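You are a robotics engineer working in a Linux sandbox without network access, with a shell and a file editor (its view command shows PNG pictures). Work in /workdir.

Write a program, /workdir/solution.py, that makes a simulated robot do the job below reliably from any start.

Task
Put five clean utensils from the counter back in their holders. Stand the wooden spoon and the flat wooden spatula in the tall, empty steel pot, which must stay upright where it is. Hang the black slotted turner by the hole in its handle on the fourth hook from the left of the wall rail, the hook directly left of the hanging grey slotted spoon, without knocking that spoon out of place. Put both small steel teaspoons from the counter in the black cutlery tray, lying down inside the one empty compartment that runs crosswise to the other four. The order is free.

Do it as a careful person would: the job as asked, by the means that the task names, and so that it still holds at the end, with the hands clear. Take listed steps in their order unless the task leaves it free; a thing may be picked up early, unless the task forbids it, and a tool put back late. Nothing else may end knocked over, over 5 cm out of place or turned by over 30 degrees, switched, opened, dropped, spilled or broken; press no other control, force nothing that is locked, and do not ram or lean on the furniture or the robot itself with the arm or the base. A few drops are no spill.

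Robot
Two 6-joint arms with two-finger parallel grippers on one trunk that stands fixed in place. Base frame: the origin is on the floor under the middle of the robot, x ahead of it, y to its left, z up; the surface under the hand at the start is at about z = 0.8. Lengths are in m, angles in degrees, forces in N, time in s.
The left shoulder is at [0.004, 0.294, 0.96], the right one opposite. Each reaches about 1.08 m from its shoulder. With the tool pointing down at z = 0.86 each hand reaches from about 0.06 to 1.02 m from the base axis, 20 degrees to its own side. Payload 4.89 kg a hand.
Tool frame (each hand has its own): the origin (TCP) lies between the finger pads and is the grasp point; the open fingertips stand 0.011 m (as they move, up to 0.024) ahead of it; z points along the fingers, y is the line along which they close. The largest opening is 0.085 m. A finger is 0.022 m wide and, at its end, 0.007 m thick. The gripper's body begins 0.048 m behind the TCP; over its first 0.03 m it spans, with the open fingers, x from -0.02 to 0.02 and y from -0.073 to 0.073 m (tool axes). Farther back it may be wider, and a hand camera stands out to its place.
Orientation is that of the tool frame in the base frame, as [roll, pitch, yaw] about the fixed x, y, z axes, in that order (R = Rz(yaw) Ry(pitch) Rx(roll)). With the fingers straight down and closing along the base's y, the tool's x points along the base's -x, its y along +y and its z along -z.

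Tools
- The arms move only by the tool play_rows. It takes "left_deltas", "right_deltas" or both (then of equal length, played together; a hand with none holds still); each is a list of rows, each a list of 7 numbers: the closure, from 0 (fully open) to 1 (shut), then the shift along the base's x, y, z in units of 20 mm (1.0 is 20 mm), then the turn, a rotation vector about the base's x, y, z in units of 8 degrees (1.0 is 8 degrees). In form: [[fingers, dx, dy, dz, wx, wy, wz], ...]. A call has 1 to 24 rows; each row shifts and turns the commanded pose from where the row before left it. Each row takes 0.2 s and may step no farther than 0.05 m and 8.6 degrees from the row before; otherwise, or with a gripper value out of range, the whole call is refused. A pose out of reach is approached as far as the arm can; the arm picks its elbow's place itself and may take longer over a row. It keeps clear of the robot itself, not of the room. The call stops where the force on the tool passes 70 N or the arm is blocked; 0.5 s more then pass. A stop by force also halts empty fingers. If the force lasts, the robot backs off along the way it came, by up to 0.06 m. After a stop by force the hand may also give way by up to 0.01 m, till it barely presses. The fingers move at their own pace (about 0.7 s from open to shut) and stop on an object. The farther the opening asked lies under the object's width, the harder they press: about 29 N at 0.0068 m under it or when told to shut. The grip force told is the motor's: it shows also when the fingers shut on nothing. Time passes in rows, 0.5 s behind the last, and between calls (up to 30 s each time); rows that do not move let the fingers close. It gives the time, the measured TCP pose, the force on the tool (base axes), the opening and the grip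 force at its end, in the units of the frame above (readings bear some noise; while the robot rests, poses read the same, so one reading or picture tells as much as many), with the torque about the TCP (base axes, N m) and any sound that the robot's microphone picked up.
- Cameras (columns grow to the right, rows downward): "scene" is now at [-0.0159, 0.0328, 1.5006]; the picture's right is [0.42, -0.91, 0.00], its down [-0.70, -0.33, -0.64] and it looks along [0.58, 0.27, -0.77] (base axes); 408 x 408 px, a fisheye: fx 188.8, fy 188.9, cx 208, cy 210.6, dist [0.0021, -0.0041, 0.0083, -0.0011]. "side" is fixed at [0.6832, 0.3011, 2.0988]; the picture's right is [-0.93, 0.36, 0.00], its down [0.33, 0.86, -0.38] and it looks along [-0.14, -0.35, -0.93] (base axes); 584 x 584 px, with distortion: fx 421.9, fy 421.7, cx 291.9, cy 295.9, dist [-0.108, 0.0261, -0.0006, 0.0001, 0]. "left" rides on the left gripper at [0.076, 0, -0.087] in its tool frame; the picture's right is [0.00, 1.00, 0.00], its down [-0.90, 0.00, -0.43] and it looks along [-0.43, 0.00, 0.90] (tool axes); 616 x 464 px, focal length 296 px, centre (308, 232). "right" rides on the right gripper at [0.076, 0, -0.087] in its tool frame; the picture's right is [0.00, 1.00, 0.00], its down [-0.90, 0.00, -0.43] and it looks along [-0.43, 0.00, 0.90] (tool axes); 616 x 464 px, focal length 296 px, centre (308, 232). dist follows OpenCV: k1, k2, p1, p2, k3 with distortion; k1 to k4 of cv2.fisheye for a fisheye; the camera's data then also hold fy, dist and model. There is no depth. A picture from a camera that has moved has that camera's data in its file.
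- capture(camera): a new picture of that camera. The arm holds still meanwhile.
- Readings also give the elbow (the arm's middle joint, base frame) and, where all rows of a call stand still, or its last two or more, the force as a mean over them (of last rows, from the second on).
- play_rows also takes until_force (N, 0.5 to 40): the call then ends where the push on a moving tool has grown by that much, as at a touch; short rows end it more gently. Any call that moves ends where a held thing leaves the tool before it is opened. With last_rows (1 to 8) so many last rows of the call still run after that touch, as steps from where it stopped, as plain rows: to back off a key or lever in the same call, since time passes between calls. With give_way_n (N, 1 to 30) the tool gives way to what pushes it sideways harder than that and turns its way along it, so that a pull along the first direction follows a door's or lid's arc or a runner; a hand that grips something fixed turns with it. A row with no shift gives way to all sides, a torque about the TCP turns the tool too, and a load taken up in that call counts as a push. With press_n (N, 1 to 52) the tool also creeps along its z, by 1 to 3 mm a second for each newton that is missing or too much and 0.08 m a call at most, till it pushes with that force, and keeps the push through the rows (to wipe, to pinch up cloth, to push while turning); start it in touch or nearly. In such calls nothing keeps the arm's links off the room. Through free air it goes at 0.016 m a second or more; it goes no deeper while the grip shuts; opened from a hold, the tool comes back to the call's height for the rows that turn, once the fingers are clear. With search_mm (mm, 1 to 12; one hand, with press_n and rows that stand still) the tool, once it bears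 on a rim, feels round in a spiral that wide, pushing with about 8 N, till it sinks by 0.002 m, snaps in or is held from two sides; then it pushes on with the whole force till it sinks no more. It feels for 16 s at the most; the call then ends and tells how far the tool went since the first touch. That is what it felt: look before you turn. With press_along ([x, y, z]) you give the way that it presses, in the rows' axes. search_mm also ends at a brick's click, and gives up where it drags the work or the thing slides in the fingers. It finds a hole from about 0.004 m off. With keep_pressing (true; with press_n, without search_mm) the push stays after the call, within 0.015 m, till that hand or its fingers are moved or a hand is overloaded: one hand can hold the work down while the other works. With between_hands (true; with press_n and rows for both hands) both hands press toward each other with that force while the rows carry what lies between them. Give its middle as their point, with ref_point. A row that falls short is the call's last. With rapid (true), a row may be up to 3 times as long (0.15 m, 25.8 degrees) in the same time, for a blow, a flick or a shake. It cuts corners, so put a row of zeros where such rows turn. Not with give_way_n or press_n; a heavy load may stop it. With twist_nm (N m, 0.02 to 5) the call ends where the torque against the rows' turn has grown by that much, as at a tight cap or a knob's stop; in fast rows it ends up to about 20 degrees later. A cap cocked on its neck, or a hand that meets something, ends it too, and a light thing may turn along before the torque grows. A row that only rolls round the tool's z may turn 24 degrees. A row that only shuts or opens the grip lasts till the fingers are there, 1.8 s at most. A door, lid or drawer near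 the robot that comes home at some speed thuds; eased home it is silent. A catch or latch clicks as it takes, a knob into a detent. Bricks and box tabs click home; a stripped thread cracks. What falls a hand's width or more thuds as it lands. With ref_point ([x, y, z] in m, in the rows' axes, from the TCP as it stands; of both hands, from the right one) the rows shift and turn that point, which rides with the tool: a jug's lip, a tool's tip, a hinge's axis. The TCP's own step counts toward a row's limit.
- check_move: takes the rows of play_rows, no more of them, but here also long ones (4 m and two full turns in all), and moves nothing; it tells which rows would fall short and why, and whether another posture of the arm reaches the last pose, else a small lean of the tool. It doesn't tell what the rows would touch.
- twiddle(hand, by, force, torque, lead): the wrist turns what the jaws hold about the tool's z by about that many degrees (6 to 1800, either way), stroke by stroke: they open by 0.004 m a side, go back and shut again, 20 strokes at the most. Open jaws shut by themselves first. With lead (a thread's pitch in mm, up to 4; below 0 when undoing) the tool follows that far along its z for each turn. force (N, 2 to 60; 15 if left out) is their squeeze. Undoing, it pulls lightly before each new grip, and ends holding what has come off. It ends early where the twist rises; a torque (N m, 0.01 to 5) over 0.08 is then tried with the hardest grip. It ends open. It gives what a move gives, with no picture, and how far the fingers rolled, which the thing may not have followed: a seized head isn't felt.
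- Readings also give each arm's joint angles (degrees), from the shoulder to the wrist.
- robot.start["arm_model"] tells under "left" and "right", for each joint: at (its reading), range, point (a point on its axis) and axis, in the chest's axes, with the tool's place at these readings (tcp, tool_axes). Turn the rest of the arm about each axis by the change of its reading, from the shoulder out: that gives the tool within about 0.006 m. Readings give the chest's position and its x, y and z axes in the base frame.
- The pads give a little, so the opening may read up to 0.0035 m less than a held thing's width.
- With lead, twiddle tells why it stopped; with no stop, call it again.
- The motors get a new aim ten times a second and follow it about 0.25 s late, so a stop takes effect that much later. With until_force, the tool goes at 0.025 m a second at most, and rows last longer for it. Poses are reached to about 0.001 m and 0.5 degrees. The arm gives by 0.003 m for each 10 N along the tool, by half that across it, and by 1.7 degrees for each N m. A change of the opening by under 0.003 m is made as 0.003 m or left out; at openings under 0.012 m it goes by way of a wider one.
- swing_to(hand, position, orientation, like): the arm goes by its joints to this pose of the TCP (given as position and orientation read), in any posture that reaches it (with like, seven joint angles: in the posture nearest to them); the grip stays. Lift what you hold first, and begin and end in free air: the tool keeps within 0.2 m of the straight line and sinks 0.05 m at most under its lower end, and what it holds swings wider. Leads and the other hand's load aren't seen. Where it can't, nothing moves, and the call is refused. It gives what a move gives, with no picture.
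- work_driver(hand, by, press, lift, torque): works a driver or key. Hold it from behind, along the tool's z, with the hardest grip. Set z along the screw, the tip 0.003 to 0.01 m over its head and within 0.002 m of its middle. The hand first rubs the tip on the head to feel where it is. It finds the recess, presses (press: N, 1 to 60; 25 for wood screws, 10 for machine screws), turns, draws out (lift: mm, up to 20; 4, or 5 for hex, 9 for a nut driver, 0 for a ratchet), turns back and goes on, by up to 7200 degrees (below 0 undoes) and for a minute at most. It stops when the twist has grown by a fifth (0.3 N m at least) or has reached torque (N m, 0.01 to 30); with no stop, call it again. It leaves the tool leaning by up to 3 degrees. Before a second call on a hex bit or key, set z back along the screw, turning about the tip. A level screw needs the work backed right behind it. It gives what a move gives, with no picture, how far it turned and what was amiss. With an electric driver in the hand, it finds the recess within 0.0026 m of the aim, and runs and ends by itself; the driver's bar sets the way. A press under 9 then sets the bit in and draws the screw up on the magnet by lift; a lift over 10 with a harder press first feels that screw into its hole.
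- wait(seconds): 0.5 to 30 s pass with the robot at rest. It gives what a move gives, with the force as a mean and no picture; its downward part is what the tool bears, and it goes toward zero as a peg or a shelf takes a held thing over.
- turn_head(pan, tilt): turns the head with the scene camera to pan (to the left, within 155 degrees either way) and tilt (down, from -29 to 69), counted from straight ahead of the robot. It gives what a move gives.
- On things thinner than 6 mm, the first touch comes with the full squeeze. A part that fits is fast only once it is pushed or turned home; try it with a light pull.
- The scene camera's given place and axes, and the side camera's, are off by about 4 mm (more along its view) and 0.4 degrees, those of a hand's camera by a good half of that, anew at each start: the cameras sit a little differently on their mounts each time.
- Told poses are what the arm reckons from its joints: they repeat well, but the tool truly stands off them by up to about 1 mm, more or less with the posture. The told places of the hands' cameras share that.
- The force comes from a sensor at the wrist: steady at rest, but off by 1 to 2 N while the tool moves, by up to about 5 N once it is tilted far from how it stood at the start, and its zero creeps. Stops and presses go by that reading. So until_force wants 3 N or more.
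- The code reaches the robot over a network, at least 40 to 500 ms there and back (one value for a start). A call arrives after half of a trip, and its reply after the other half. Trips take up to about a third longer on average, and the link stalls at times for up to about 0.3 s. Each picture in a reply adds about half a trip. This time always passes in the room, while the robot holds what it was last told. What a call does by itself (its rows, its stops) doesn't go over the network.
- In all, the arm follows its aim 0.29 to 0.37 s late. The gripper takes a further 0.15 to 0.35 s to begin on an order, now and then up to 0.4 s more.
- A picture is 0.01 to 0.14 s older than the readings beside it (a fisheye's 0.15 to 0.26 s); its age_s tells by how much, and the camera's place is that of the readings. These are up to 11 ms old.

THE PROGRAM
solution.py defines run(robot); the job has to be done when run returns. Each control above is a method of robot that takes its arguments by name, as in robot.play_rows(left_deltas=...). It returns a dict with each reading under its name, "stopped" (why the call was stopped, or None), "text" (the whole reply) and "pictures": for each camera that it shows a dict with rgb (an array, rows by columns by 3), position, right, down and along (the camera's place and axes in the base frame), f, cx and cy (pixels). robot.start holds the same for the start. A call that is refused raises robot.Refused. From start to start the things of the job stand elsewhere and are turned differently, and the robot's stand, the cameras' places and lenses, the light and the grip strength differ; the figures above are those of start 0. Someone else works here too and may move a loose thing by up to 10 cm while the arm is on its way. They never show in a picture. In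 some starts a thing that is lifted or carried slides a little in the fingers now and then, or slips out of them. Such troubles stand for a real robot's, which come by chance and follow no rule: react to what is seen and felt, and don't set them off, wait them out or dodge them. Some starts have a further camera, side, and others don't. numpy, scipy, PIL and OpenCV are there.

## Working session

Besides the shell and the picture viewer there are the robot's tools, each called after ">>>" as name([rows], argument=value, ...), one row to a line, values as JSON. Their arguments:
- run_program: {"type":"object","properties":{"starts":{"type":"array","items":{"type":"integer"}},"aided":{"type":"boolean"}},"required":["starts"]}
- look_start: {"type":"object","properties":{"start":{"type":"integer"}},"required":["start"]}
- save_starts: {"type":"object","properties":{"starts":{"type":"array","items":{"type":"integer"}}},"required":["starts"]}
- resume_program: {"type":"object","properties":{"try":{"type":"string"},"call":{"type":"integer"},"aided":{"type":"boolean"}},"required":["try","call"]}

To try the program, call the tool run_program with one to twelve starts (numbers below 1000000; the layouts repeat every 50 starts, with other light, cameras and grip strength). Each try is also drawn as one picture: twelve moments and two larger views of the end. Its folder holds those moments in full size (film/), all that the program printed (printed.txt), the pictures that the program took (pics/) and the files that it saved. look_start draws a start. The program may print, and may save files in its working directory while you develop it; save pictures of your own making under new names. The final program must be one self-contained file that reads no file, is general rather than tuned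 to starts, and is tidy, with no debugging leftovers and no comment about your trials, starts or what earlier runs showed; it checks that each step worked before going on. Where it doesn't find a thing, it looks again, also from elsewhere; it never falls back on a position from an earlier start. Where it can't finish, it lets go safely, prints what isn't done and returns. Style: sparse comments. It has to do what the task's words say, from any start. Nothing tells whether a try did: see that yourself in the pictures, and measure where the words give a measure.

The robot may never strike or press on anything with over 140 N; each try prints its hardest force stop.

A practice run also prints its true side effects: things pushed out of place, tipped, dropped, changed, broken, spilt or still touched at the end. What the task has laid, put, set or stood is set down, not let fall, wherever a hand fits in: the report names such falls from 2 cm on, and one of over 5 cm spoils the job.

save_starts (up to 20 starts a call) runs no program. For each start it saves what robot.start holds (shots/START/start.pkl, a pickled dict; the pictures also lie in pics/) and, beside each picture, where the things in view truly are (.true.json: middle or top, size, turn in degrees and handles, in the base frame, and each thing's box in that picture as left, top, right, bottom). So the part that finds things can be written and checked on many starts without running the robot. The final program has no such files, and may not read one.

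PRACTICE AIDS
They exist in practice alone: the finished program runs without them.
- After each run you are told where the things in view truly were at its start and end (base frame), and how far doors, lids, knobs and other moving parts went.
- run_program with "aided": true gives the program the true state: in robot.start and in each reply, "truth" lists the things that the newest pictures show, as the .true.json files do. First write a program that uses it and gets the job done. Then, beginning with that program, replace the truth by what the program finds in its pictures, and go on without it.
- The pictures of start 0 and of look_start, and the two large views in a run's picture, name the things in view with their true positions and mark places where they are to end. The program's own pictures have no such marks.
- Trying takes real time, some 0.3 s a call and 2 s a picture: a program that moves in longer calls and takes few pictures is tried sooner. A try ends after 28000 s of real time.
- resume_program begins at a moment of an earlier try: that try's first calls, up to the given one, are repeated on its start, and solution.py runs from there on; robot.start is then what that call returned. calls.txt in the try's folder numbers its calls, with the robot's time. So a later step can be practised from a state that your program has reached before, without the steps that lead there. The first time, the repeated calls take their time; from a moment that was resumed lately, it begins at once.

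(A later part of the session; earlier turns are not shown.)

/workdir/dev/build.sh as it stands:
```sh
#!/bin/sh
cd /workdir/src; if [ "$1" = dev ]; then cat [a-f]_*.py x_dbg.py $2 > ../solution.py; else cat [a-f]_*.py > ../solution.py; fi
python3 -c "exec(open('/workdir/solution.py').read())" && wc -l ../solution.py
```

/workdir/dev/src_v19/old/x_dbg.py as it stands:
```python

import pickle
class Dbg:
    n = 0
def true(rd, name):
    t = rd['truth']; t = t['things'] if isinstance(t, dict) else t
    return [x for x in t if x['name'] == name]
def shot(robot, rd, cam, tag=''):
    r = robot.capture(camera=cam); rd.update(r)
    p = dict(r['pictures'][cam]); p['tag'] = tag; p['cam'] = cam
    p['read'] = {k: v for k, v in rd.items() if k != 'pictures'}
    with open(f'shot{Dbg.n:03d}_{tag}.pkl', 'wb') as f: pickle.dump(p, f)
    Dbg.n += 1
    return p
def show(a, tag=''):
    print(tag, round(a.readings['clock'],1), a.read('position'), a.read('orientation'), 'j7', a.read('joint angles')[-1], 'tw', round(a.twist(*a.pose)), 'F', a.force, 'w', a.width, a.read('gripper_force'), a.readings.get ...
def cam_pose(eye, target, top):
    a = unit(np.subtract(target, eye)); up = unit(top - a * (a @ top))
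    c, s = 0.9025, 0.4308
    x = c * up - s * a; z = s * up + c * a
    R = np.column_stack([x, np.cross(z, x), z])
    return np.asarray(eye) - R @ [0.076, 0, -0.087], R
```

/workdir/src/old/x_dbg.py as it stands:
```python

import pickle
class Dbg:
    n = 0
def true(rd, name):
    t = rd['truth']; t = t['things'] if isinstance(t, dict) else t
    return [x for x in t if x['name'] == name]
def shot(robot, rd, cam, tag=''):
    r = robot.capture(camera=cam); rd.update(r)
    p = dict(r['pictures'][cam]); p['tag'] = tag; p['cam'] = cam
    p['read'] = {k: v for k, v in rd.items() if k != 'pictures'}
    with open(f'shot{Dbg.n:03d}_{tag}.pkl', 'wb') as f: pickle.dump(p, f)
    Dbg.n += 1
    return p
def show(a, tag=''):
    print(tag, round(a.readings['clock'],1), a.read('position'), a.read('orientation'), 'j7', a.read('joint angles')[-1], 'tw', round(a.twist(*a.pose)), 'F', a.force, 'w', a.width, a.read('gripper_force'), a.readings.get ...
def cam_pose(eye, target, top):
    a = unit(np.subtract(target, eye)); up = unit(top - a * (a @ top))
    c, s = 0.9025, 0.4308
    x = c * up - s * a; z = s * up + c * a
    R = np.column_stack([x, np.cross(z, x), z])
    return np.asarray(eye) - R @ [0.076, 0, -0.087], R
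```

```bash
cd /workdir; cat src/f_job.py src/x_dbg.py
```

```text
# ---------------------------------------------------------------- the job

HOOK_SPACING = 0.093
HUNG = np.array([0.016, 0, -0.0205])
# The hole's way along the hook: mm from the tip in x and z, and the handle's greatest angle from upright.
THREAD = [(0.6, -6, 76), (1.4, -9, 68), (2.4, -11.8, 61), (3.9, -13.9, 50), (5.4, -15.2, 42), (7, -16.4, 33),
          (9.4, -17.8, 21), (12.4, -18.6, 10), (14, -19.5, 2)]
NUDGES = [(1.2, 0), (1.2, 1.5), (1.2, -1.5), (2.7, 0), (-0.3, 0)]
SURVEY = [(0.27, 0.2), (0.42, 0.3), (0.54, 0.14), (0.27, -0.2), (0.52, -0.22), (0.4, -0.01)]
WIDER_SURVEY = [(0.33, 0.48), (0.36, -0.42)]


class Job:
    def __init__(self, robot):
        readings = dict(robot.start)
        self.troubles = Setback, robot.Refused
        self.arms = self.left, self.right = Arm(robot, readings, 'left'), Arm(robot, readings, 'right')
        self.surveys, self.carried, self.stale = 0, 0, True
        self.fixtures, self.lying, self.doubts, self.misses = {}, [], [], Counter()
        self.hook = self.first_views = self.filled_end = self.lean = None

    def nearer_arm(self, p):
        return self.left if p[1] > 0 else self.right

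    def clear_hands(self):
        """Parks both arms. What is still held is laid back where it came from."""
        for arm in sorted(self.arms, key=lambda arm: (arm.load is not None, -arm.sign * arm.pose[0][1])):
            if arm.load:
                self.set_down(arm, [arm.load.place, *self.free_places(arm.load)])
            arm.park()

    # Finding things

    def find_hook(self):
        """Finds the hook left of the hanging spoon. The pale wall also shows how each camera sits to its fingers."""
        views = []
        for arm, y in ((self.right, -0.1), (self.left, 0.2)):
            arm.travel(np.array([0.58, y + 0.03 * np.sin(2 * self.surveys), 1.36]), tool(180, -80))
            view, (p, R) = arm.look(masked=False), arm.pose
            fingers = finger_shape(R)
            seen = fit([view], fingers, p, R.T, [0.007] * 3)
            if view.score(fingers, seen) > 0.3:
                view.origin += p - seen[:3]
                arm.camera_offset += R.T @ (p - seen[:3])
            view.mask_fingers(arm.width)
            views.append(view)
        coarse, fine = (TURNER.outline(dipped(180, 90), X, HOLE, -44, ('grey', -1.0), step) for step in (0.006, 0.001))
        hole = fit(views, coarse, (0.91, -0.14, 1.4), [2 * X, Y, 2 * Z], [0.05, 0.22, 0.05])
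        hole = fit(views, fine, hole, [X, Y, Z])
        if min(view.score(fine, hole) for view in views) > 0.5:
            self.hook = hole[:3] + (-0.0177, HOOK_SPACING, 0.0204)

    def survey(self, kinds):
        """Looks over the counter, each time from other places."""
        if self.hook is None:
            self.find_hook()
        shift = bearing(140 * self.surveys) * 0.04 * (self.surveys > 0)
        views = []
        for arm in self.arms:
            self.arms[arm is self.left].park()
            spots = [spot for spot in SURVEY + WIDER_SURVEY * (self.surveys > 1) if self.nearer_arm(spot) is arm]
            views += [arm.look_down(shift + (*spot, TRAVEL + 0.087)) for spot in spots]
        self.clear_hands()
        self.surveys += 1
        self.first_views = self.first_views or deepcopy(views)
        for shape in (TRAY, POT, BOWL, DISH, SCALES):
            for _, place in find(views, shape, 0.004, 0.45)[:1]:
                self.fixtures[shape] = place
        falls = [arm.lost for arm in self.arms if arm.lost and arm.lost[0] in kinds]
        found = [(9, kind, place) for kind, near in falls for place in self.propped(views, kind, near)]
        for view, (shape, place) in product(views, self.fixtures.items()):
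            view.hide(shape.at(place))
        found += [(support, kind, place) for kind in kinds for support, place in find(views, kind.lying, kind.cell, kind.least[0])]
        self.lying = []
        for support, kind, place in sorted(found, key=lambda entry: -entry[0] / (1 + self.doubted(entry[2]))):
            missing = sum(other is kind for other, _ in self.lying) < 1 + (kind is TEASPOON)
            if missing and support > 1 and not overlaps(kind.lying.at(place), (other.lying.at(there) for other, there in self.lying)):
                self.lying.append((kind, place))
        self.stale = False

    def propped(self, views, utensil, near):
        """Places where a utensil that fell near a point leans on something, rather than lying flat or in the compartment."""
        middle, heading = self.compartment()
        outlines = []
        for novelty, place in find_new(views, self.first_views, utensil.close, utensil.cell, near):
            outline = utensil.close.at(place)
            if novelty > 0.26 and not overlaps(outline, outlines):
                outlines.append(outline)
                stowed = (abs((outline - middle) @ spin(Z * heading)) < (0.137, 0.036, 0.04)).all()
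                if not stowed and place[2] + utensil.close.reach * abs(turn_of(place)[2, 0]) > COUNTER + 0.022:
                    yield place

    def doubted(self, place):
        return sum(np.linalg.norm(place[:2] - doubt[:2]) < 0.02 for doubt in self.doubts)

    def fixture(self, shape, view=None):
        """A holder's place, measured anew if a view is given."""
        if shape not in self.fixtures:
            raise Setback('the holder was not found')
        if view:
            place = view.settle(shape, self.fixtures[shape], 0.012)
            if view.score(shape, place, whole=False) < 0.25:
                raise Setback('the holder is not where it was')
            self.fixtures[shape] = place
        return self.fixtures[shape]

    # Taking up and putting back

    def obstacles(self):
        things = [*self.fixtures.items(), *((kind.lying, there) for kind, there in self.lying)]
        return np.vstack([np.empty((0, 3)), *(shape.at(there) for shape, there in things)])

    def plan(self, utensil, place, arms):
        obstacles = self.obstacles()
        obstacles = obstacles[np.linalg.norm(obstacles[:, :2] - place[:2], axis=1) < 0.25]
        choices = [*product(utensil.flips, utensil.spots, utensil.tilts),
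                   *product((90, -90), utensil.spots, product((0, 8, -8, 16, -16), [0]))]
        grasps = [Grasp(arm, utensil, place, choice) for choice in choices for arm in arms]
        grasps = [grasp for grasp in grasps if grasp.possible()]
        grasps.sort(key=lambda grasp: 2 * arms.index(grasp.arm) + 6 * self.misses[utensil, grasp.choice] - grasp.merit(obstacles))
        for grasp in grasps[:30]:
            if grasp.arm.gets_to(*grasp.touch):
                return grasp
        raise Setback(f'the {utensil.name} is out of reach')

    def confirm(self, utensil, place, view, whole):
        """The utensil's place in a closer view. Where only a part shows, its place lengthwise is left as it was."""
        shape = utensil.close
        if whole:
            seen = view.settle(shape, place, 0.012)
        else:
            seen = fit([view], shape, place, [bearing(place[3] + 90), turning(shape.reach)], [0.005] * 2)
        if view.score(shape, seen, whole=whole) < utensil.least[1 if whole else 2]:
            self.doubts.append(place)
            raise Setback(f'the {utensil.name} is not where it was')
        return seen

    def miss(self, grasp, reason):
        self.misses[grasp.utensil, grasp.choice] += 1
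        return Setback(f'{reason} at the {grasp.utensil.name}')

    def take(self, kinds, arms=None):
        """Picks up a utensil of one of the kinds, looking at it twice on the way down."""
        listed = [i for i, (kind, _) in enumerate(self.lying) if kind in kinds]
        if not listed:
            raise Setback(f'no {" or ".join(kind.name for kind in kinds)} is in sight')
        utensil, place = self.lying.pop(listed[0])
        grasp = self.plan(utensil, place, arms or sorted(self.arms, key=lambda arm: arm is not self.nearer_arm(place)))
        arm = grasp.arm
        eye = place[:3] + bearing(grasp.heading) * (utensil.lying.reach - 0.035) + Z * 0.28
        place = self.confirm(utensil, place, arm.look_down(eye, grasp.heading), whole=True)
        grasp = self.plan(utensil, place, [arm])
        p, R = grasp.touch
        arm.move(p + Z * 0.15, R)
        arm.grip(grasp.opening)
        if arm.feel(p + Z * 0.06, R, pace=0.11):
            raise self.miss(grasp, 'something is in the way')
        grasp = Grasp(arm, utensil, self.confirm(utensil, place, arm.look(), whole=False), grasp.choice)
        p, R = grasp.touch
        if not arm.feel(p + Z * 0.008, R, pace=0.11):
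            arm.feel(p - Z * 0.005, R)
        if arm.pose[0][2] > p[2] + (0.02 if grasp.drags else 0.003):
            raise self.miss(grasp, 'a finger came down on something')
        if grasp.drags:
            self.drag(grasp)
            raise Setback(f'the {utensil.name} had to be drawn clear first')
        arm.shift(Z * SLACK)
        arm.grip(0)
        if not EMPTY < arm.width < grasp.width + 0.008:
            arm.grip(grasp.opening)
            raise self.miss(grasp, 'the grip failed')
        arm.load = grasp
        self.carried += 1
        arm.rise(p[2] + 0.135)
        return arm

    def room(self, utensil, place):
        return cdist(utensil.lying.at(place)[:, :2], self.obstacles()[:, :2]).min(initial=1)

    def drag(self, grasp):
        ways = [np.r_[bearing(grasp.place[3] + turn), 0, 0] for turn in range(0, 360, 30)]
        way = max(ways, key=lambda way: sum(self.room(grasp.utensil, grasp.place + length * way) for length in (0.01, 0.02, 0.035)))
        grasp.arm.shift(Z * -0.0012)
        grasp.arm.feel(grasp.arm.aim[0] + 0.035 * way[:3], grasp.arm.aim[1], force=12, pace=0.06)
        grasp.arm.shift(Z * 0.02)

    def free_places(self, grasp):
        """The clearest places on the counter for a held utensil."""
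        places = [np.array([x, y, COUNTER, grasp.place[3], 0]) for x, y in product((0.34, 0.39, 0.44), (0.1, 0.15, 0.2, 0.25))]
        return sorted(places, key=lambda place: -self.room(grasp.utensil, place))[:3]

    def set_down(self, arm, places):
        for place in places:
            p, R = arm.load.hand_for(np.zeros(3), place[:3], turn_of(place))
            arm.rise(TRAVEL)
            arm.move(p + Z * 0.15, R, via=[(np.r_[p[:2], TRAVEL], R)], pace=0.7)
            arm.feel(p - Z * 0.005, R, pace=0.08)
            if arm.pose[0][2] < p[2] + 0.02 or place is places[-1]:
                arm.release(0.014)
                self.carried -= 1
                return

    # The turner

    def sight_hook(self):
        """Pins down the hook's tip with the right camera from the front and the left one from the side."""
        if self.hook is None:
            raise Setback('the hanging spoon was not found')
        self.right.travel(self.hook + (-0.14, 0, -0.015), tool(180, -58))
        front = self.right.look()
        self.right.move((0.55, -0.15, 1.2), tool(180, -25))
        self.left.travel(*camera_at(self.hook + (-0.115, 0.195, -0.04), self.hook + (-0.003, 0, -0.005)))
        side, tip = self.left.look(), self.hook
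        for view, moves in ((front, [Y]), (side, [X, Z]), (front, [Y])):
            shape = hook_shape(unit(tip - view.origin))
            pose = fit([view], shape, tip, moves, [0.008] * len(moves))
            if view.score(shape, pose) < 0.05:
                raise Setback('the hook is not clear to see')
            tip = pose[:3]
        return tip

    def watch_handle(self, span):
        """Where the held turner's hole is, by the left camera, or None if the handle is not near where it should be."""
        grasp, view = self.right.load, self.left.look()
        seen = grasp.sight(view, HOLE + X * 0.03, (span, span, span / 2), 0.55, last=-80, looks=('grey', -1.0), step=0.001)
        return grasp.pose(HOLE)[0] if seen else None

    def hang(self):
        tip = self.sight_hook()
        arm = self.take([TURNER], [self.right])
        grasp = arm.load

        def hand(hole, angle, heading=0):
            return grasp.hand_for(HOLE, hole, dipped(180 + heading * np.clip((angle - 45) / 20, 0, 1), 92.5 - angle))

        def entry(angle):
            return tip + 0.007 * dipped(180, -angle)[:, 0]

        def approach():
            for angle, heading in product(range(76, 62, -2), (0, 6, 12)):
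                if arm.reaches(*hand(entry(angle) + Z * 0.004, angle, heading)):
                    return angle, heading
            raise Setback('the hook is out of reach with this grip')

        def poise(nudge, angle, heading):
            for offset in ((-0.022, 0, 0.004), (0, 0, 0.004), 0, 0, 0, 0):
                if arm.feel(*hand(entry(angle) + nudge + offset, angle, heading), force=8, pace=0.11):
                    return False
                hole = self.watch_handle(0.012)
                if hole is None or np.linalg.norm(hole - entry(angle) - nudge) < 0.001:
                    break
            return hole is not None

        def thread(nudge, angle, heading):
            way = [(entry(angle) + nudge, angle)]
            for x, z, limit in THREAD:
                hole, turn = tip + nudge + (x / 1000, 0, z / 1000), min(limit, angle)
                turn = next((t for t in range(turn, turn + 12) if arm.reaches(*hand(hole, t, heading))), turn)
                jammed = arm.feel(*hand(hole, turn, heading), force=12, pace=0.1 if len(way) == 1 else 0.3)
                seen = self.watch_handle(0.008)
                if jammed or len(way) < 3 and (seen is None or seen[2] > hole[2] + 0.003):
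                    break
                way.append((hole, turn))
            else:
                if arm.feel(arm.pose[0] - Z * 0.009, arm.pose[1], force=3, pace=0.02):
                    return True
            for hole, turn in way[::-1]:
                arm.feel(*hand(hole, turn, heading), force=20, pace=0.3)
            return False

        angle, heading = approach()
        arm.move(*hand(tip + (-0.045, 0, 0), angle, heading), via=[hand(tip + (-0.12, 0, -0.08), angle, heading)], pace=0.7)
        for x, y in NUDGES:
            if self.watch_handle(0.025) is None:
                break
            nudge = np.array([x, y, 0]) / 1000
            angle, heading = approach()
            if poise(nudge, angle, heading) and thread(nudge, angle, heading):
                arm.release(0.016)
                return
            self.watch_handle(0.012)
            for offset in ((0, 0, 0.005), (-0.04, 0, 0.005)):
                arm.feel(*hand(entry(angle) + offset, angle, heading), force=20, pace=0.11)
        raise Setback('the turner did not go on the hook')

    def count_hung(self):
        if self.hook is None:
            return 0
        self.right.travel(np.array([0.6, self.hook[1], 1.36]), tool(180, -80))
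        view, shape = self.right.look(), TURNER.outline(dipped(180, 90), X, HOLE, -44, ('grey', -1.0), 0.001)
        pose = fit([view], shape, self.hook + HUNG, [Y, Z, turning(0.1)], [0.012] * 3, X)
        return int(view.score(shape, pose, X) > 0.5)

    # The teaspoons

    def compartment(self, view=None):
        """The crosswise compartment's middle, and the heading along it towards the robot."""
        tray = self.fixture(TRAY, view)
        return tray[:3] + spin(Z * tray[3]) @ COMPARTMENT, 180 + wrap(2 * tray[3]) / 2

    def lay(self):
        middle, heading = self.compartment()
        arm = self.take([TEASPOON])
        grasp = arm.load
        flip, _, (pitch, _) = grasp.choice
        end = flip if self.filled_end is None else 180 - self.filled_end
        dip = max(pitch - 30, 0)

        def hand():
            place = middle + 0.038 * bearing(heading + end) + Z * 0.06 * np.sin(np.radians(dip))
            return grasp.hand_for(np.zeros(3), place, dipped(heading + flip + 5, -dip if flip else dip))

        p, R = hand()
        along, here = bearing(heading), arm.pose[0]
        over = np.r_[p[:2], here[2]]
        arm.move(over, R, via=[(over + along * ((here - over) @ along), R)], pace=0.7)
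        middle, heading = self.compartment(arm.look())
        p, R = hand()
        arm.move(p + Z * 0.065, R, pace=0.5)
        arm.feel(p - Z * 0.004, R, pace=0.07)
        if arm.pose[0][2] > p[2] + 0.016:
            raise Setback('the teaspoon does not go into the compartment')
        arm.shift(Z * 0.002)
        arm.release(0.008)
        arm.rise(0.9)

    def count_laid(self):
        """Counts by the length over which the compartment's plain floor is covered."""
        middle, heading = self.compartment()
        view = self.right.look_down(middle + 0.08 * bearing(heading) + Z * 0.28, heading)
        grid = np.stack(np.meshgrid(np.arange(-0.122, 0.123, 0.002), np.arange(-0.02, 0.021, 0.001), [0.004]), -1)[:, :, 0]
        edges = view.sample(edge_field(view.images['grey'], 1.0, 0.1), view.project(middle + grid @ spin(Z * -heading)))
        covered = grid[0, np.linalg.norm(edges, axis=2).max(0) > 0.5, 0]
        count = int(np.digitize(0.002 * len(covered), (0.08, 0.17)))
        self.filled_end = 180 * (covered.mean() < 0) if count else None
        return count

    # The wooden utensils

    def stand(self):
        """Leans the utensil, head down, the way it would slide to by itself; the second goes beside the first."""
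        pot = self.fixture(POT)[:3] + Z * 0.004
        spatula_first = self.lean is None and any(kind is SPATULA for kind, _ in self.lying)
        arm = self.take([SPATULA] if spatula_first else [SPATULA, SPOON], self.arms)
        grasp, watcher = arm.load, self.arms[arm is self.left]
        if grasp.held[0] > 0:
            self.set_down(arm, self.free_places(grasp))
            return
        if self.lean is None:
            ways = [(azimuth(pot - arm.shoulder) + arm.sign * 8, 53, inset) for inset in (0.042, 0.034)]
        else:
            ways = [(self.lean + turn * arm.sign, 55, inset) for inset in (0.044, 0.034) for turn in (20, -20)]

        def hand(way, inset, height):
            return grasp.hand_for(FOOT, pot - inset * bearing(way[0]) + Z * height, dipped(180 + way[0], way[1]))

        arm.move(*hand(ways[0], 0.02, 0.2), pace=0.7)
        posts = [camera_at(pot + 0.26 * bearing(ways[0][0] - aside * arm.sign) + Z * 0.4, pot + Z * 0.17)
                 for aside in (80, 95, 110, 65, 50)]
        watcher.travel(*max(posts, key=lambda post: watcher.reaches(*post)))
        for way in ways:
            view = watcher.look()
            pot = self.fixture(POT, view)[:3] + Z * 0.004
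            if not grasp.sight(view, grasp.held, (0, 0.006, 0.06), 0.25, last=75):
                raise Setback(f'the {grasp.utensil.name} has shifted in the fingers')
            arm.move(*hand(way, 0.02, 0.15), pace=0.5)
            if not arm.feel(*hand(way, way[2], 0.03), force=3, pace=0.11):
                arm.feel(*hand(way, way[2], -0.012), force=3)
            if grasp.pose(FOOT)[0][2] < pot[2] + 0.02:
                arm.release(0.006)
                arm.grip(0.04)
                self.lean = way[0] if self.lean is None else self.lean
                return
            arm.move(*hand(way, 0.02, 0.2), pace=0.3)
        raise Setback(f'the {grasp.utensil.name} does not go down into the pot')

    def count_stood(self):
        pot = self.fixture(POT)[:3]
        lean = azimuth(pot - self.right.shoulder) if self.lean is None else self.lean
        view = self.nearer_arm(pot).look_down(pot + 0.07 * bearing(lean) - X * 0.04 + Z * 0.46)
        R = dipped(180 + lean, 50)
        rim = pot + 0.052 * bearing(lean) + Z * 0.12
        shape = SPOON.outline(R, unit(rim - view.origin), np.zeros(3), -10)
        for count in range(2):
            pose = fit([view], shape, rim, [R[:, 0], R[:, 1], turning(0.1)], [0.02, 0.045, 0.08])
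            if view.score(shape, pose) < 0.35:
                return count
            view.hide(shape.at(pose), shape.channel)
        return 2

    # All of it

    def attempt(self, step):
        """Clears the hands and runs a step. Returns what it gives, or None after a setback."""
        try:
            self.clear_hands()
            return step()
        except self.troubles as trouble:
            print(f'Setback: {trouble}')
            self.stale = True
            return None

    def refresh(self, kinds):
        """Surveys the counter if things may have moved. Returns whether it did."""
        stale = self.stale
        if stale:
            self.attempt(lambda: self.survey(kinds))
        return stale

    def chore(self, kinds, wanted, do, count):
        """Repeats a step till the holder shows as many things as wanted. Returns whether it does."""
        done = self.carried = 0
        for _ in range(wanted + 6):
            self.refresh(kinds)
            self.attempt(do)
            refreshed = self.refresh(kinds)
            propped = sum(place[2] != COUNTER for _, place in self.lying)
            done, before = min(self.attempt(count) or 0, self.carried - propped), done
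            if done >= wanted:
                return True
            self.stale |= done <= before and not refreshed
        return False


def run(robot):
    job = Job(robot)
    chores = [('the turner on its hook', [TURNER, TEASPOON, SPATULA, SPOON], 1, job.hang, job.count_hung),
              ('both teaspoons in the tray', [TEASPOON, SPATULA, SPOON], 2, job.lay, job.count_laid),
              ('the wooden spoon and spatula in the pot', [SPATULA, SPOON], 2, job.stand, job.count_stood)]
    for name, *chore in chores:
        print(f'{"Done" if job.chore(*chore) else "Not done"}: {name}')
    job.attempt(job.clear_hands)


import pickle, sys, time
class Dbg:
    n = 0; log = None; rd = None
def note(*a):
    if Dbg.log is None: Dbg.log = open('log.txt', 'w')
    print(*a, file=Dbg.log, flush=True)
np.set_printoptions(precision=4, suppress=True, linewidth=220)
def _caller(k=2):
    f = sys._getframe(k); names = []
    while f and len(names) < 3:
        n = f.f_code.co_name
        if n not in ('look_down', 'travel', 'shift', 'rise', 'release', '<genexpr>', '<listcomp>') and not n.startswith('_'): names.append(n)
        f = f.f_back
    return names
_look = Arm.look
def _look2(self, masked=True):
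    v = _look(self, masked); tag = _caller()[0]
    p = dict(self.readings['pictures'][self.side]); p.update(tag=tag, cam=self.side, off=self.camera_offset.copy())
    p['truth'] = self.readings.get('truth'); p['read'] = {k: x for k, x in self.readings.items() if k != 'pictures'}
    with open(f'shot{Dbg.n:03d}_{tag}.pkl', 'wb') as f: pickle.dump(p, f)
    v.idx = Dbg.n; note('shot', Dbg.n, tag, self.side); Dbg.n += 1
    return v
Arm.look = _look2
_play = Arm.play
def _play2(self, poses, **o):
    c = _caller()
    try: return _play(self, poses, **o)
    finally:
        r = self.readings
        note(f"{r['clock']:.0f}", self.side[0], '<'.join(c[:2]), self.pose[0], 'err', np.round((self.pose[0] - poses[-1][0]) * 1000, 1), 'F', self.read('contact_force'), 'w', self.width, 'j7', self.read('joint angles')[-1], (r['stopped'] or '')[:90], r.get('sound', '') or '')
Arm.play = _play2
_score = View.score
def _score2(self, shape, pose, axis=Z, whole=True):
    s = _score(self, shape, pose, axis, whole); c = _caller()
    if c[0] not in ('find', 'find_new', 'support'):
        if c[0] != 'count_laid' or s > 0.15: note('   score', '<'.join(c[:2]), round(float(s), 2), pose)
        with open('fits.pkl', 'ab') as f: pickle.dump((getattr(self, 'idx', -1), self.project(shape.points @ turn_of(pose, axis).T + pose[:3]), s), f)
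    return s
View.score = _score2
_find = find
def find(views, shape, cell, least):
    t = time.process_time(); r = _find(views, shape, cell, least); u = []
    for s, p in r:
        if all(np.linalg.norm(p[:2] - q[:2]) > 0.02 for _, q in u): u.append((s, p))
    note('find', round(shape.reach, 3), round(time.process_time() - t, 1), *[f'{s:.2f}@({p[0]:.3f},{p[1]:.3f},{p[3]:.0f})' for s, p in u[:5]])
    return r
_raised = find_new
def find_new(views, earlier, shape, cell, near):
    t = time.process_time(); r = _raised(views, earlier, shape, cell, near); u = []
    for s, p in r:
        if all(np.linalg.norm(p[:2] - q[:2]) > 0.02 for _, q in u): u.append((s, p))
    note('raised', near, round(time.process_time() - t, 1), *[f'{s:.2f}@({p[0]:.3f},{p[1]:.3f},{p[2]:.3f},{p[3]:.0f},{p[4]:.0f})' for s, p in u[:5]])
    return r
_plan = Job.plan
def _plan2(self, utensil, place, arms):
    g = _plan(self, utensil, place, arms)
    note('plan', utensil.name, place, g.arm.side, g.choice, round(g.merit(self.obstacles()), 1)); return g
Job.plan = _plan2
_sight = Grasp.sight
def _sight2(self, view, anchor, spans, least, **o):
    a, R = self.pose(anchor); ok = _sight(self, view, anchor, spans, least, **o); b, Q = self.pose(anchor)
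    note('   sight', ok, np.round(R.T @ (b - a) * 1000, 1), round(spin_of(R.T @ Q)[1], 1), *(['hole', np.round(self.pose(HOLE)[0], 4)] if self.utensil is TURNER else [])); return ok
Grasp.sight = _sight2
_dig = np.digitize
class _NP:
    def __getattr__(s, k): return getattr(_np, k)
    def digitize(s, v, b): note('   covered', v); return _dig(v, b)
_np = np; np = _NP()
_print = print
def print(*a, **k):
    _print(*a, **k)
    if 'file' not in k: note('PRINT', *a)
```

```bash
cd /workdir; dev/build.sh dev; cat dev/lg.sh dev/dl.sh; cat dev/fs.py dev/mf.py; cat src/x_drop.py
```

```text
1108 ../solution.py
#!/bin/sh
# brief log
grep -E "${2:-^PRINT|^plan|covered|confirm|sight_hook<|count_(hung|stood)<|fixture<|sight<(stand|lay)}" /workdir/runs/$1/log.txt | grep -v '^[0-9]' | sed 's/   score //; s/<[a-z_]* / /; s/  */ /g' | cut -c1-${3:-110}
#!/bin/sh
awk '/count_hung/{f=1} f' /workdir/runs/$1/log.txt | grep -E "^PRINT (DROP|truth|Setback)|^plan tea|^raised|drag|grip<take.*w 0.00|find 0.07" | sed -E 's/stopped in.*/STOP/; s/  */ /g; s/^(raised) \[[^]]*\] [0-9.]+ ([^ ]+ [^ ]+).*/\1 \2/; s/^(find) 0.07 [0-9.]+ ([^ ]+ [^ ]+).*/\1 \2/; s/PRINT //; s/^[0-9]+ . grip<take.* w ([0-9.]+).*/w \1/' | awk '/^plan/{p=$0; next} p{print p; p=""} {print}' | cut -c1-130
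"""fs.py RUN idx[:zoom],... cols [scale]: shots with fitted outlines; zoom crops round the last outline"""
import sys
from common import *
d=glob.glob(f'/workdir/runs/{sys.argv[1]}')[0]; cols=int(sys.argv[3]); sc=float(sys.argv[4]) if len(sys.argv)>4 else 1
fits=[]
if os.path.exists(d+'/fits.pkl'):
    f=open(d+'/fits.pkl','rb')
    while True:
        try: fits.append(pickle.load(f))
        except EOFError: break
ims=[]
for tok in sys.argv[2].split(','):
    i,*z=tok.split(':'); i=int(i); k=float(z[0]) if z else 1
    p=pickle.load(open(glob.glob(f'{d}/shot{i:03d}*.pkl')[0],'rb')); im=(255*(p['rgb']/255.)**0.75).astype(np.uint8)
    F=[x for x in fits if x[0]==i and (x[2]>0.25 or not p['tag'].startswith('count_laid'))]; o=np.zeros(2,int)
    if z:
        w,h=int(616/k),int(464/k); c=F[-1][1].mean(0) if F else np.array([308,232])
        o=np.clip(c-[w/2,h/2],0,[616-w,464-h]).astype(int); im=cv2.resize(im[o[1]:o[1]+h,o[0]:o[0]+w],(616,464),interpolation=cv2.INTER_CUBIC)
    im=cv2.resize(im,None,fx=sc,fy=sc,interpolation=cv2.INTER_AREA) if sc!=1 else im.copy()
    for _,px,s in F:
        for u in np.rint((px-o+0.5)*k*sc-0.5).astype(int):
            if 0<=u[0]<im.shape[1] and 0<=u[1]<im.shape[0]: im[u[1],u[0]]=(255,0,0)
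    cv2.putText(im,f"{i} {p['tag']} "+' '.join(f'{x[2]:.2f}' for x in F[:4]),(3,14),0,0.45,(255,255,0),1); ims.append(im)
save('a',grid(ims,cols))
"""mf.py cols scale RUN:idx[:zoom] ..."""
import sys,subprocess
from common import *
cols=int(sys.argv[1]); ims=[]
for t in sys.argv[3:]:
    r,i=t.split(':',1); subprocess.run(['python3','/workdir/dev/fs.py',r,i,'1',sys.argv[2]],check=True); ims.append(cv2.imread('/workdir/view/a.png')[...,::-1])
save('a',grid(ims,cols))

# (dx, dy, height, yaw, roll) from the compartment's middle
DROPS = [[(0.0, 0.06, 0.03, 180, 0), (0.162, -0.1, 0.03, 90, 0), (0.15, 0.16, 0.08, 180, 80), (0.15, 0.16, 0.08, 180, -80), None,
          (0.16, -0.07, 0.13, 130, 0), (0.12, 0, 0.13, 0, 0)],
         [(0.15, 0.16, 0.13, 180, 80), (0.02, 0.05, 0.07, 180, 25), (0.175, 0, 0.13, 190, 0), (0.05, 0, 0.13, 100, 0), None,
          (0.145, -0.02, 0.13, 140, 0), (0.07, 0.035, 0.13, 160, 0), (0.04, 0, 0.13, 180, 0)]]
def run(robot):
    job = Job(robot); kinds = [TEASPOON, SPATULA, SPOON]
    job.chore([TURNER] + kinds, 1, job.hang, job.count_hung)
    todo = list(DROPS[int(job.fixtures[POT][1] > 0.25)])
    def do():
        if not todo or todo[0] is None:
            job.lay(); del todo[:1]; return
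        middle, heading = job.compartment()
        arm = job.take([TEASPOON]); g = arm.load; d = todo.pop(0)
        def at(h, flip): return g.hand_for(np.zeros(3), middle + (d[0], d[1], h), dipped(d[3] + flip, 0) @ spin(X * d[4]))
        flip = 0 if arm.reaches(*at(d[2], 0)) else 180
        arm.move(*at(0.15, flip), pace=0.7); arm.feel(*at(d[2], flip), pace=0.11); note('PRINT DROP', d)
        arm.grip(0.014); arm.grip(0.02); arm.play(arm.line(arm.aim, at(0.15, flip), 0.5)); arm.grip(0)
    def count():
        n = job.count_laid()
        note('PRINT truth', [(t['centre'], t['yaw'], t['tilt']) for t in job.left.readings.get('truth', []) if t['name'] == 'teaspoon'], 'count', n)
        return 0 if todo else n
    for _ in range(2):
        before = len(todo)
        ok = job.chore(kinds, 2, do, count)
        if ok or len(todo) == before: break
    print(ok)
    job.attempt(job.clear_hands)
```

>>> run_program(starts=[22,27,29,13,38,31])

```text
start 22: the program ran to its end; ended at 397 s after 182 calls; force stops 0; side effects: none; picture: runs/022_start22/film.png
truly, at the start (base frame, m): wooden spoon middle [0.37, 0.17, 0.808], turned -90.0 degrees; oil pot top [0.622, 0.318, 0.804], turned -142.0 degrees; wooden spatula middle [0.276, 0.27, 0.806], turned 90.0 degrees; turner middle [0.59, 0.04, 0.81], turned -180.0 degrees; fourth utensil rail hook top [0.937, -0.007, 1.405], turned -90.0 degrees; teaspoon middle [0.656, 0.158, 0.807], turned -9.0 degrees; cutlery tray top [0.44, -0.042, 0.804], turned 0.0 degrees; teaspoon middle [0.659, -0.151, 0.807], turned -95.0 degrees; slotted spoon middle [0.938, -0.1, 1.247], turned 173.0 degrees; spoon middle [0.486, -0.243, 0.813], turned -96.0 degrees; soup spoon middle [0.555, -0.243,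 0.813], turned -96.0 degrees; sponge middle [0.538, -0.395, 0.816]; cutlery tray middle [0.44, -0.18, 0.825], turned 0.0 degrees; fork middle [0.419, -0.213, 0.815], turned 89.0 degrees; soup spoon middle [0.529, -0.183, 0.813], turned 84.0 degrees; spoon middle [0.462, -0.183, 0.813], turned 84.0 degrees
truly, at the end (base frame, m): wooden spoon middle [0.658, 0.326, 0.933], turned -163.0 degrees; oil pot top [0.621, 0.318, 0.804], turned -142.0 degrees; wooden spatula middle [0.671, 0.311, 0.914], turned 177.0 degrees; turner middle [0.94, -0.007, 1.246], turned -7.0 degrees; fourth utensil rail hook top [0.937, -0.007, 1.405], turned -90.0 degrees; teaspoon middle [0.475, -0.043, 0.811], turned 5.0 degrees; cutlery tray top [0.44, -0.042, 0.804], turned 0.0 degrees; teaspoon middle [0.405, -0.041, 0.811], turned -176.0 degrees; slotted spoon middle [0.938, -0.1, 1.247], turned 173.0 degrees; right burner knob middle [0.561, 0.607, 0.858], turned to -0.0 degrees (shut 0.0, open 170.0); pan support middle [0.682, 0.561, 0.912], turned -94.0 degrees; sponge middle [0.538, -0.395, 0.816]; mesh colander middle [0.659, 0.848, 0.945], turned -90.0 degrees
truly, parts that move: right burner knob turns from 0 (shut) to 170 (open) degrees: -0 at the start, -0 to -0 on the way, -0 at the end; middle burner knob turns from 0 (shut) to 170 (open) degrees: -0 at the start, -0 to -0 on the way, -0 at the end; kitchen scale tare button slides from 0 (shut) to 2 (open) mm: -0 at the start, -0 to -0 on the way, -0 at the end; second socket switch turns from -7 (shut) to 7 (open) degrees: 7 at the start, 7 to 7 on the way, 7 at the end; top right unit drawer slides from 0 (shut) to 595 (open) mm: 0 at the start, 0 to 0 on the way, 0 at the end
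Done: the turner on its hook
Done: both teaspoons in the tray
Done: the wooden spoon and spatula in the pot

start 27: the program ran to its end; ended at 494 s after 215 calls; force stops 0; side effects: none; picture: runs/022_start27/film.png
truly, at the start (base frame, m): wooden spoon middle [0.37, 0.12, 0.808], turned -90.0 degrees; oil pot top [0.6, 0.273, 0.804], turned -42.0 degrees; wooden spatula middle [0.294, 0.167, 0.806], turned 94.0 degrees; turner middle [0.59, -0.01, 0.81], turned 180.0 degrees; fourth utensil rail hook top [0.937, -0.057, 1.405], turned -90.0 degrees; teaspoon middle [0.538, 0.11, 0.807], turned -172.0 degrees; cutlery tray top [0.44, -0.092, 0.804], turned 0.0 degrees; teaspoon middle [0.639, -0.151, 0.807], turned 67.0 degrees; slotted spoon middle [0.938, -0.15, 1.247], turned 173.0 degrees
truly, at the end (base frame, m): wooden spoon middle [0.637, 0.277, 0.933], turned -168.0 degrees; oil pot top [0.6, 0.273, 0.804], turned -42.0 degrees; wooden spatula middle [0.648, 0.263, 0.914], turned 173.0 degrees; turner middle [0.939, -0.057, 1.246], turned -4.0 degrees; fourth utensil rail hook top [0.937, -0.057, 1.405], turned -90.0 degrees; teaspoon middle [0.406, -0.092, 0.811], turned -175.0 degrees; cutlery tray top [0.44, -0.092, 0.804], turned 0.0 degrees; teaspoon middle [0.481, -0.095, 0.811], turned -170.0 degrees; slotted spoon middle [0.938, -0.15, 1.247], turned 173.0 degrees; right burner knob middle [0.561, 0.557, 0.858], turned to -0.0 degrees (shut 0.0, open 170.0); middle burner knob middle [0.567, 0.72, 0.858], turned to -0.0 degrees (shut 0.0, open 170.0); fried drumstick middle [0.615, 0.788, 0.936], turned -90.0 degrees; pan support middle [0.682, 0.511, 0.912], turned -94.0 degrees; sponge middle [0.538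, -0.445, 0.816]; fried thigh middle [0.666, 0.739, 0.938], turned -90.0 degrees; mesh colander middle [0.659, 0.798, 0.945], turned -90.0 degrees
truly, parts that move: right burner knob turns from 0 (shut) to 170 (open) degrees: -0 at the start, -0 to -0 on the way, -0 at the end; middle burner knob turns from 0 (shut) to 170 (open) degrees: -0 at the start, -0 to -0 on the way, -0 at the end; top right unit drawer slides from 0 (shut) to 595 (open) mm: 0 at the start, 0 to 0 on the way, 0 at the end; socket switch turns from -7 (shut) to 7 (open) degrees: -7 at the start, -7 to -7 on the way, -7 at the end; second socket switch turns from -7 (shut) to 7 (open) degrees: 7 at the start, 7 to 7 on the way, 7 at the end; kitchen scale tare button slides from 0 (shut) to 2 (open) mm: -0 at the start, -0 to -0 on the way, -0 at the end
Setback: the turner is not where it was
Done: the turner on its hook
Done: both teaspoons in the tray
Done: the wooden spoon and spatula in the pot

start 29: the program ran to its end; ended at 526 s after 216 calls; force stops 0; side effects: none; picture: runs/022_start29/film.png
truly, at the start (base frame, m): wooden spoon middle [0.32, 0.12, 0.808], turned -90.0 degrees; oil pot top [0.512, 0.238, 0.804], turned 129.0 degrees; wooden spatula middle [0.24, 0.12, 0.806], turned -90.0 degrees; turner middle [0.54, -0.01, 0.81], turned 180.0 degrees; fourth utensil rail hook top [0.887, -0.057, 1.405], turned -90.0 degrees; teaspoon middle [0.5, 0.08, 0.807], turned 180.0 degrees; cutlery tray top [0.39, -0.092, 0.804], turned 0.0 degrees; teaspoon middle [0.646, -0.207, 0.807], turned 88.0 degrees; slotted spoon middle [0.888, -0.15, 1.247], turned 173.0 degrees
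truly, at the end (base frame, m): wooden spoon middle [0.55, 0.239, 0.931], turned -174.0 degrees; oil pot top [0.512, 0.238, 0.804], turned 129.0 degrees; wooden spatula middle [0.56, 0.224, 0.915], turned 166.0 degrees; turner middle [0.889, -0.057, 1.246], turned -1.0 degrees; fourth utensil rail hook top [0.887, -0.057, 1.405], turned -90.0 degrees; teaspoon middle [0.428, -0.094, 0.812], turned -172.0 degrees; cutlery tray top [0.39, -0.092, 0.804], turned 0.0 degrees; teaspoon middle [0.351, -0.092, 0.811], turned -174.0 degrees; slotted spoon middle [0.888, -0.15, 1.247], turned 173.0 degrees; right burner knob middle [0.511, 0.557, 0.858], turned to -0.0 degrees (shut 0.0, open 170.0); middle burner knob middle [0.517, 0.72, 0.858], turned to -0.0 degrees (shut 0.0, open 170.0); pan support middle [0.632, 0.511, 0.912], turned -94.0 degrees; fried thigh middle [0.616, 0.739, 0.938], turned -90.0 degrees; fried drumstick middle [0.565, 0.788, 0.936], turned -90.0 degrees; sponge middle [0.488, -0.445, 0.816]; mesh colander middle [0.609, 0.798, 0.945], turned -90.0 degrees
truly, parts that move: right burner knob turns from 0 (shut) to 170 (open) degrees: -0 at the start, -0 to -0 on the way, -0 at the end; middle burner knob turns from 0 (shut) to 170 (open) degrees: -0 at the start, -0 to -0 on the way, -0 at the end; socket switch turns from -7 (shut) to 7 (open) degrees: -7 at the start, -7 to -7 on the way, -7 at the end; second socket switch turns from -7 (shut) to 7 (open) degrees: 7 at the start, 7 to 7 on the way, 7 at the end; kitchen scale tare button slides from 0 (shut) to 2 (open) mm: -0 at the start, -0 to -0 on the way, -0 at the end; top right unit drawer slides from 0 (shut) to 595 (open) mm: 0 at the start, 0 to 0 on the way, 0 at the end
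Setback: a finger came down on something at the turner
Done: the turner on its hook
Done: both teaspoons in the tray
Done: the wooden spoon and spatula in the pot

start 13: the program ran to its end; ended at 522 s after 219 calls; force stops 0; side effects: none; picture: runs/022_start13/film.png
truly, at the start (base frame, m): wooden spoon middle [0.37, 0.07, 0.808], turned -90.0 degrees; oil pot top [0.501, 0.147, 0.804], turned 42.0 degrees; wooden spatula middle [0.29, 0.07, 0.806], turned -90.0 degrees; turner middle [0.59, -0.06, 0.81], turned 180.0 degrees; fourth utensil rail hook top [0.937, -0.107, 1.405], turned -90.0 degrees; teaspoon middle [0.55, 0.03, 0.807], turned 180.0 degrees; cutlery tray top [0.44, -0.142, 0.804], turned 0.0 degrees; teaspoon middle [0.644, -0.342, 0.807], turned 92.0 degrees; slotted spoon middle [0.938, -0.2, 1.247], turned 173.0 degrees
truly, at the end (base frame, m): wooden spoon middle [0.535, 0.139, 0.933], turned 176.0 degrees; oil pot top [0.497, 0.147, 0.804], turned 41.0 degrees; wooden spatula middle [0.541, 0.123, 0.914], turned 156.0 degrees; turner middle [0.94, -0.107, 1.246], turned 8.0 degrees; fourth utensil rail hook top [0.937, -0.107, 1.405], turned -90.0 degrees; teaspoon middle [0.406, -0.148, 0.811], turned -171.0 degrees; cutlery tray top [0.44, -0.142, 0.804], turned 0.0 degrees; teaspoon middle [0.479, -0.144, 0.811], turned -163.0 degrees; slotted spoon middle [0.938, -0.2, 1.247], turned 173.0 degrees; right burner knob middle [0.561, 0.507, 0.858], turned to -0.0 degrees (shut 0.0, open 170.0); middle burner knob middle [0.567, 0.67, 0.858], turned to -0.0 degrees (shut 0.0, open 170.0); fried drumstick middle [0.615, 0.738, 0.936], turned -90.0 degrees; fried thigh middle [0.666, 0.689, 0.938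], turned -90.0 degrees; sponge middle [0.538, -0.495, 0.816]; mesh colander middle [0.659, 0.748, 0.945], turned -90.0 degrees; pan support middle [0.682, 0.461, 0.912], turned -94.0 degrees
truly, parts that move: right burner knob turns from 0 (shut) to 170 (open) degrees: -0 at the start, -0 to -0 on the way, -0 at the end; middle burner knob turns from 0 (shut) to 170 (open) degrees: -0 at the start, -0 to -0 on the way, -0 at the end; top right unit drawer slides from 0 (shut) to 595 (open) mm: 0 at the start, 0 to 0 on the way, 0 at the end; socket switch turns from -7 (shut) to 7 (open) degrees: -7 at the start, -7 to -7 on the way, -7 at the end; second socket switch turns from -7 (shut) to 7 (open) degrees: 7 at the start, 7 to 7 on the way, 7 at the end; kitchen scale tare button slides from 0 (shut) to 2 (open) mm: -0 at the start, -0 to -0 on the way, -0 at the end
Done: the turner on its hook
Setback: the teaspoon slipped out
Done: both teaspoons in the tray
Done: the wooden spoon and spatula in the pot

start 38: the program ran to its end; ended at 478 s after 233 calls; force stops 0; side effects: none; picture: runs/022_start38/film.png
truly, at the start (base frame, m): wooden spoon middle [0.37, 0.07, 0.808], turned -90.0 degrees; oil pot top [0.549, 0.121, 0.804], turned -1.0 degrees; wooden spatula middle [0.29, 0.07, 0.806], turned -90.0 degrees; turner middle [0.59, -0.06, 0.81], turned -180.0 degrees; fourth utensil rail hook top [0.937, -0.107, 1.405], turned -90.0 degrees; teaspoon middle [0.55, 0.03, 0.807], turned -180.0 degrees; cutlery tray top [0.44, -0.142, 0.804], turned 0.0 degrees; teaspoon middle [0.684, -0.28, 0.807], turned 92.0 degrees; slotted spoon middle [0.938, -0.2, 1.247], turned 173.0 degrees
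truly, at the end (base frame, m): wooden spoon middle [0.586, 0.119, 0.93], turned 176.0 degrees; oil pot top [0.548, 0.122, 0.804], turned 0.0 degrees; wooden spatula middle [0.593, 0.102, 0.914], turned 157.0 degrees; turner middle [0.939, -0.107, 1.246], turned 9.0 degrees; fourth utensil rail hook top [0.937, -0.107, 1.405], turned -90.0 degrees; teaspoon middle [0.481, -0.144, 0.811], turned -169.0 degrees; cutlery tray top [0.44, -0.142, 0.804], turned 0.0 degrees; teaspoon middle [0.403, -0.142, 0.811], turned -175.0 degrees; slotted spoon middle [0.938, -0.2, 1.247], turned 173.0 degrees; right burner knob middle [0.561, 0.507, 0.858], turned to -0.0 degrees (shut 0.0, open 170.0); middle burner knob middle [0.567, 0.67, 0.858], turned to -0.0 degrees (shut 0.0, open 170.0); fried drumstick middle [0.615, 0.738, 0.936], turned -90.0 degrees; fried thigh middle [0.665, 0.689, 0.938], turned -90.0 degrees; sponge middle [0.538, -0.495, 0.816]; mesh colander middle [0.659, 0.748, 0.945], turned -90.0 degrees; pan support middle [0.682, 0.461, 0.912], turned -94.0 degrees
truly, parts that move: right burner knob turns from 0 (shut) to 170 (open) degrees: -0 at the start, -0 to -0 on the way, -0 at the end; middle burner knob turns from 0 (shut) to 170 (open) degrees: -0 at the start, -0 to -0 on the way, -0 at the end; top right unit drawer slides from 0 (shut) to 595 (open) mm: 0 at the start, 0 to 0 on the way, 0 at the end; socket switch turns from -7 (shut) to 7 (open) degrees: -7 at the start, -7 to -7 on the way, -7 at the end; second socket switch turns from -7 (shut) to 7 (open) degrees: 7 at the start, 7 to 7 on the way, 7 at the end; kitchen scale tare button slides from 0 (shut) to 2 (open) mm: -0 at the start, -0 to -0 on the way, -0 at the end
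Done: the turner on its hook
Setback: the grip failed at the teaspoon
Setback: the left arm did not get through: it fell short
Setback: the left arm did not get through: it fell short
Setback: the left arm did not get through: it fell short
Setback: the left arm did not get through: it fell short
Setback: the left arm did not get through: it fell short
Setback: the left arm did not get through: it fell short
Setback: the left arm did not get through: it fell short
Setback: the left arm did not get through: it fell short
Setback: the left arm did not get through: it fell short
Setback: the left arm did not get through: it fell short
Setback: the left arm did not get through: it fell short
Setback: the left arm did not get through: it fell short
Setback: the left arm did not get through: it fell short
Setback: the left arm did not get through: it fell short
Setback: the left arm did not get through: it fell short
Setback: the left arm did not get through: it fell short
Setback: the left arm did not get through: it fell short
Setback: the left arm did not get through: it fell short
Done: both teaspoons in the tray
Done: the wooden spoon and spatula in the pot

start 31: the program ran to its end; ended at 474 s after 196 calls; force stops 0; side effects: none; picture: runs/022_start31/film.png
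truly, at the start (base frame, m): wooden spoon middle [0.37, 0.12, 0.808], turned -90.0 degrees; oil pot top [0.649, 0.189, 0.804], turned 23.0 degrees; wooden spatula middle [0.287, 0.143, 0.806], turned -84.0 degrees; turner middle [0.59, -0.01, 0.81], turned 180.0 degrees; fourth utensil rail hook top [0.937, -0.057, 1.405], turned -90.0 degrees; teaspoon middle [0.55, 0.08, 0.807], turned 180.0 degrees; cutlery tray top [0.44, -0.092, 0.804], turned 0.0 degrees; teaspoon middle [0.628, -0.218, 0.807], turned 80.0 degrees; slotted spoon middle [0.938, -0.15, 1.247], turned 173.0 degrees
truly, at the end (base frame, m): wooden spoon middle [0.687, 0.193, 0.932], turned -174.0 degrees; oil pot top [0.649, 0.189, 0.804], turned 23.0 degrees; wooden spatula middle [0.697, 0.176, 0.914], turned 166.0 degrees; turner middle [0.939, -0.057, 1.246], turned -10.0 degrees; fourth utensil rail hook top [0.937, -0.057, 1.405], turned -90.0 degrees; teaspoon middle [0.406, -0.084, 0.811], turned -168.0 degrees; cutlery tray top [0.44, -0.092, 0.804], turned 0.0 degrees; teaspoon middle [0.479, -0.093, 0.811], turned -175.0 degrees; slotted spoon middle [0.938, -0.15, 1.247], turned 173.0 degrees; right burner knob middle [0.561, 0.557, 0.858], turned to -0.0 degrees (shut 0.0, open 170.0); middle burner knob middle [0.567, 0.72, 0.858], turned to -0.0 degrees (shut 0.0, open 170.0); pan support middle [0.682, 0.511, 0.912], turned -94.0 degrees; fried thigh middle [0.666, 0.739, 0.938], turned -90.0 degrees; sponge middle [0.538, -0.445, 0.816]; mesh colander middle [0.659, 0.798, 0.945], turned -90.0 degrees; fried drumstick middle [0.681, 0.797, 0.938], turned -90.0 degrees
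truly, parts that move: right burner knob turns from 0 (shut) to 170 (open) degrees: -0 at the start, -0 to -0 on the way, -0 at the end; middle burner knob turns from 0 (shut) to 170 (open) degrees: -0 at the start, -0 to -0 on the way, -0 at the end; kitchen scale tare button slides from 0 (shut) to 2 (open) mm: -0 at the start, -0 to -0 on the way, -0 at the end; top right unit drawer slides from 0 (shut) to 595 (open) mm: 0 at the start, 0 to 0 on the way, 0 at the end; socket switch turns from -7 (shut) to 7 (open) degrees: -7 at the start, -7 to -7 on the way, -7 at the end
Done: the turner on its hook
Setback: the teaspoon slipped out
Done: both teaspoons in the tray
Done: the wooden spoon and spatula in the pot
```

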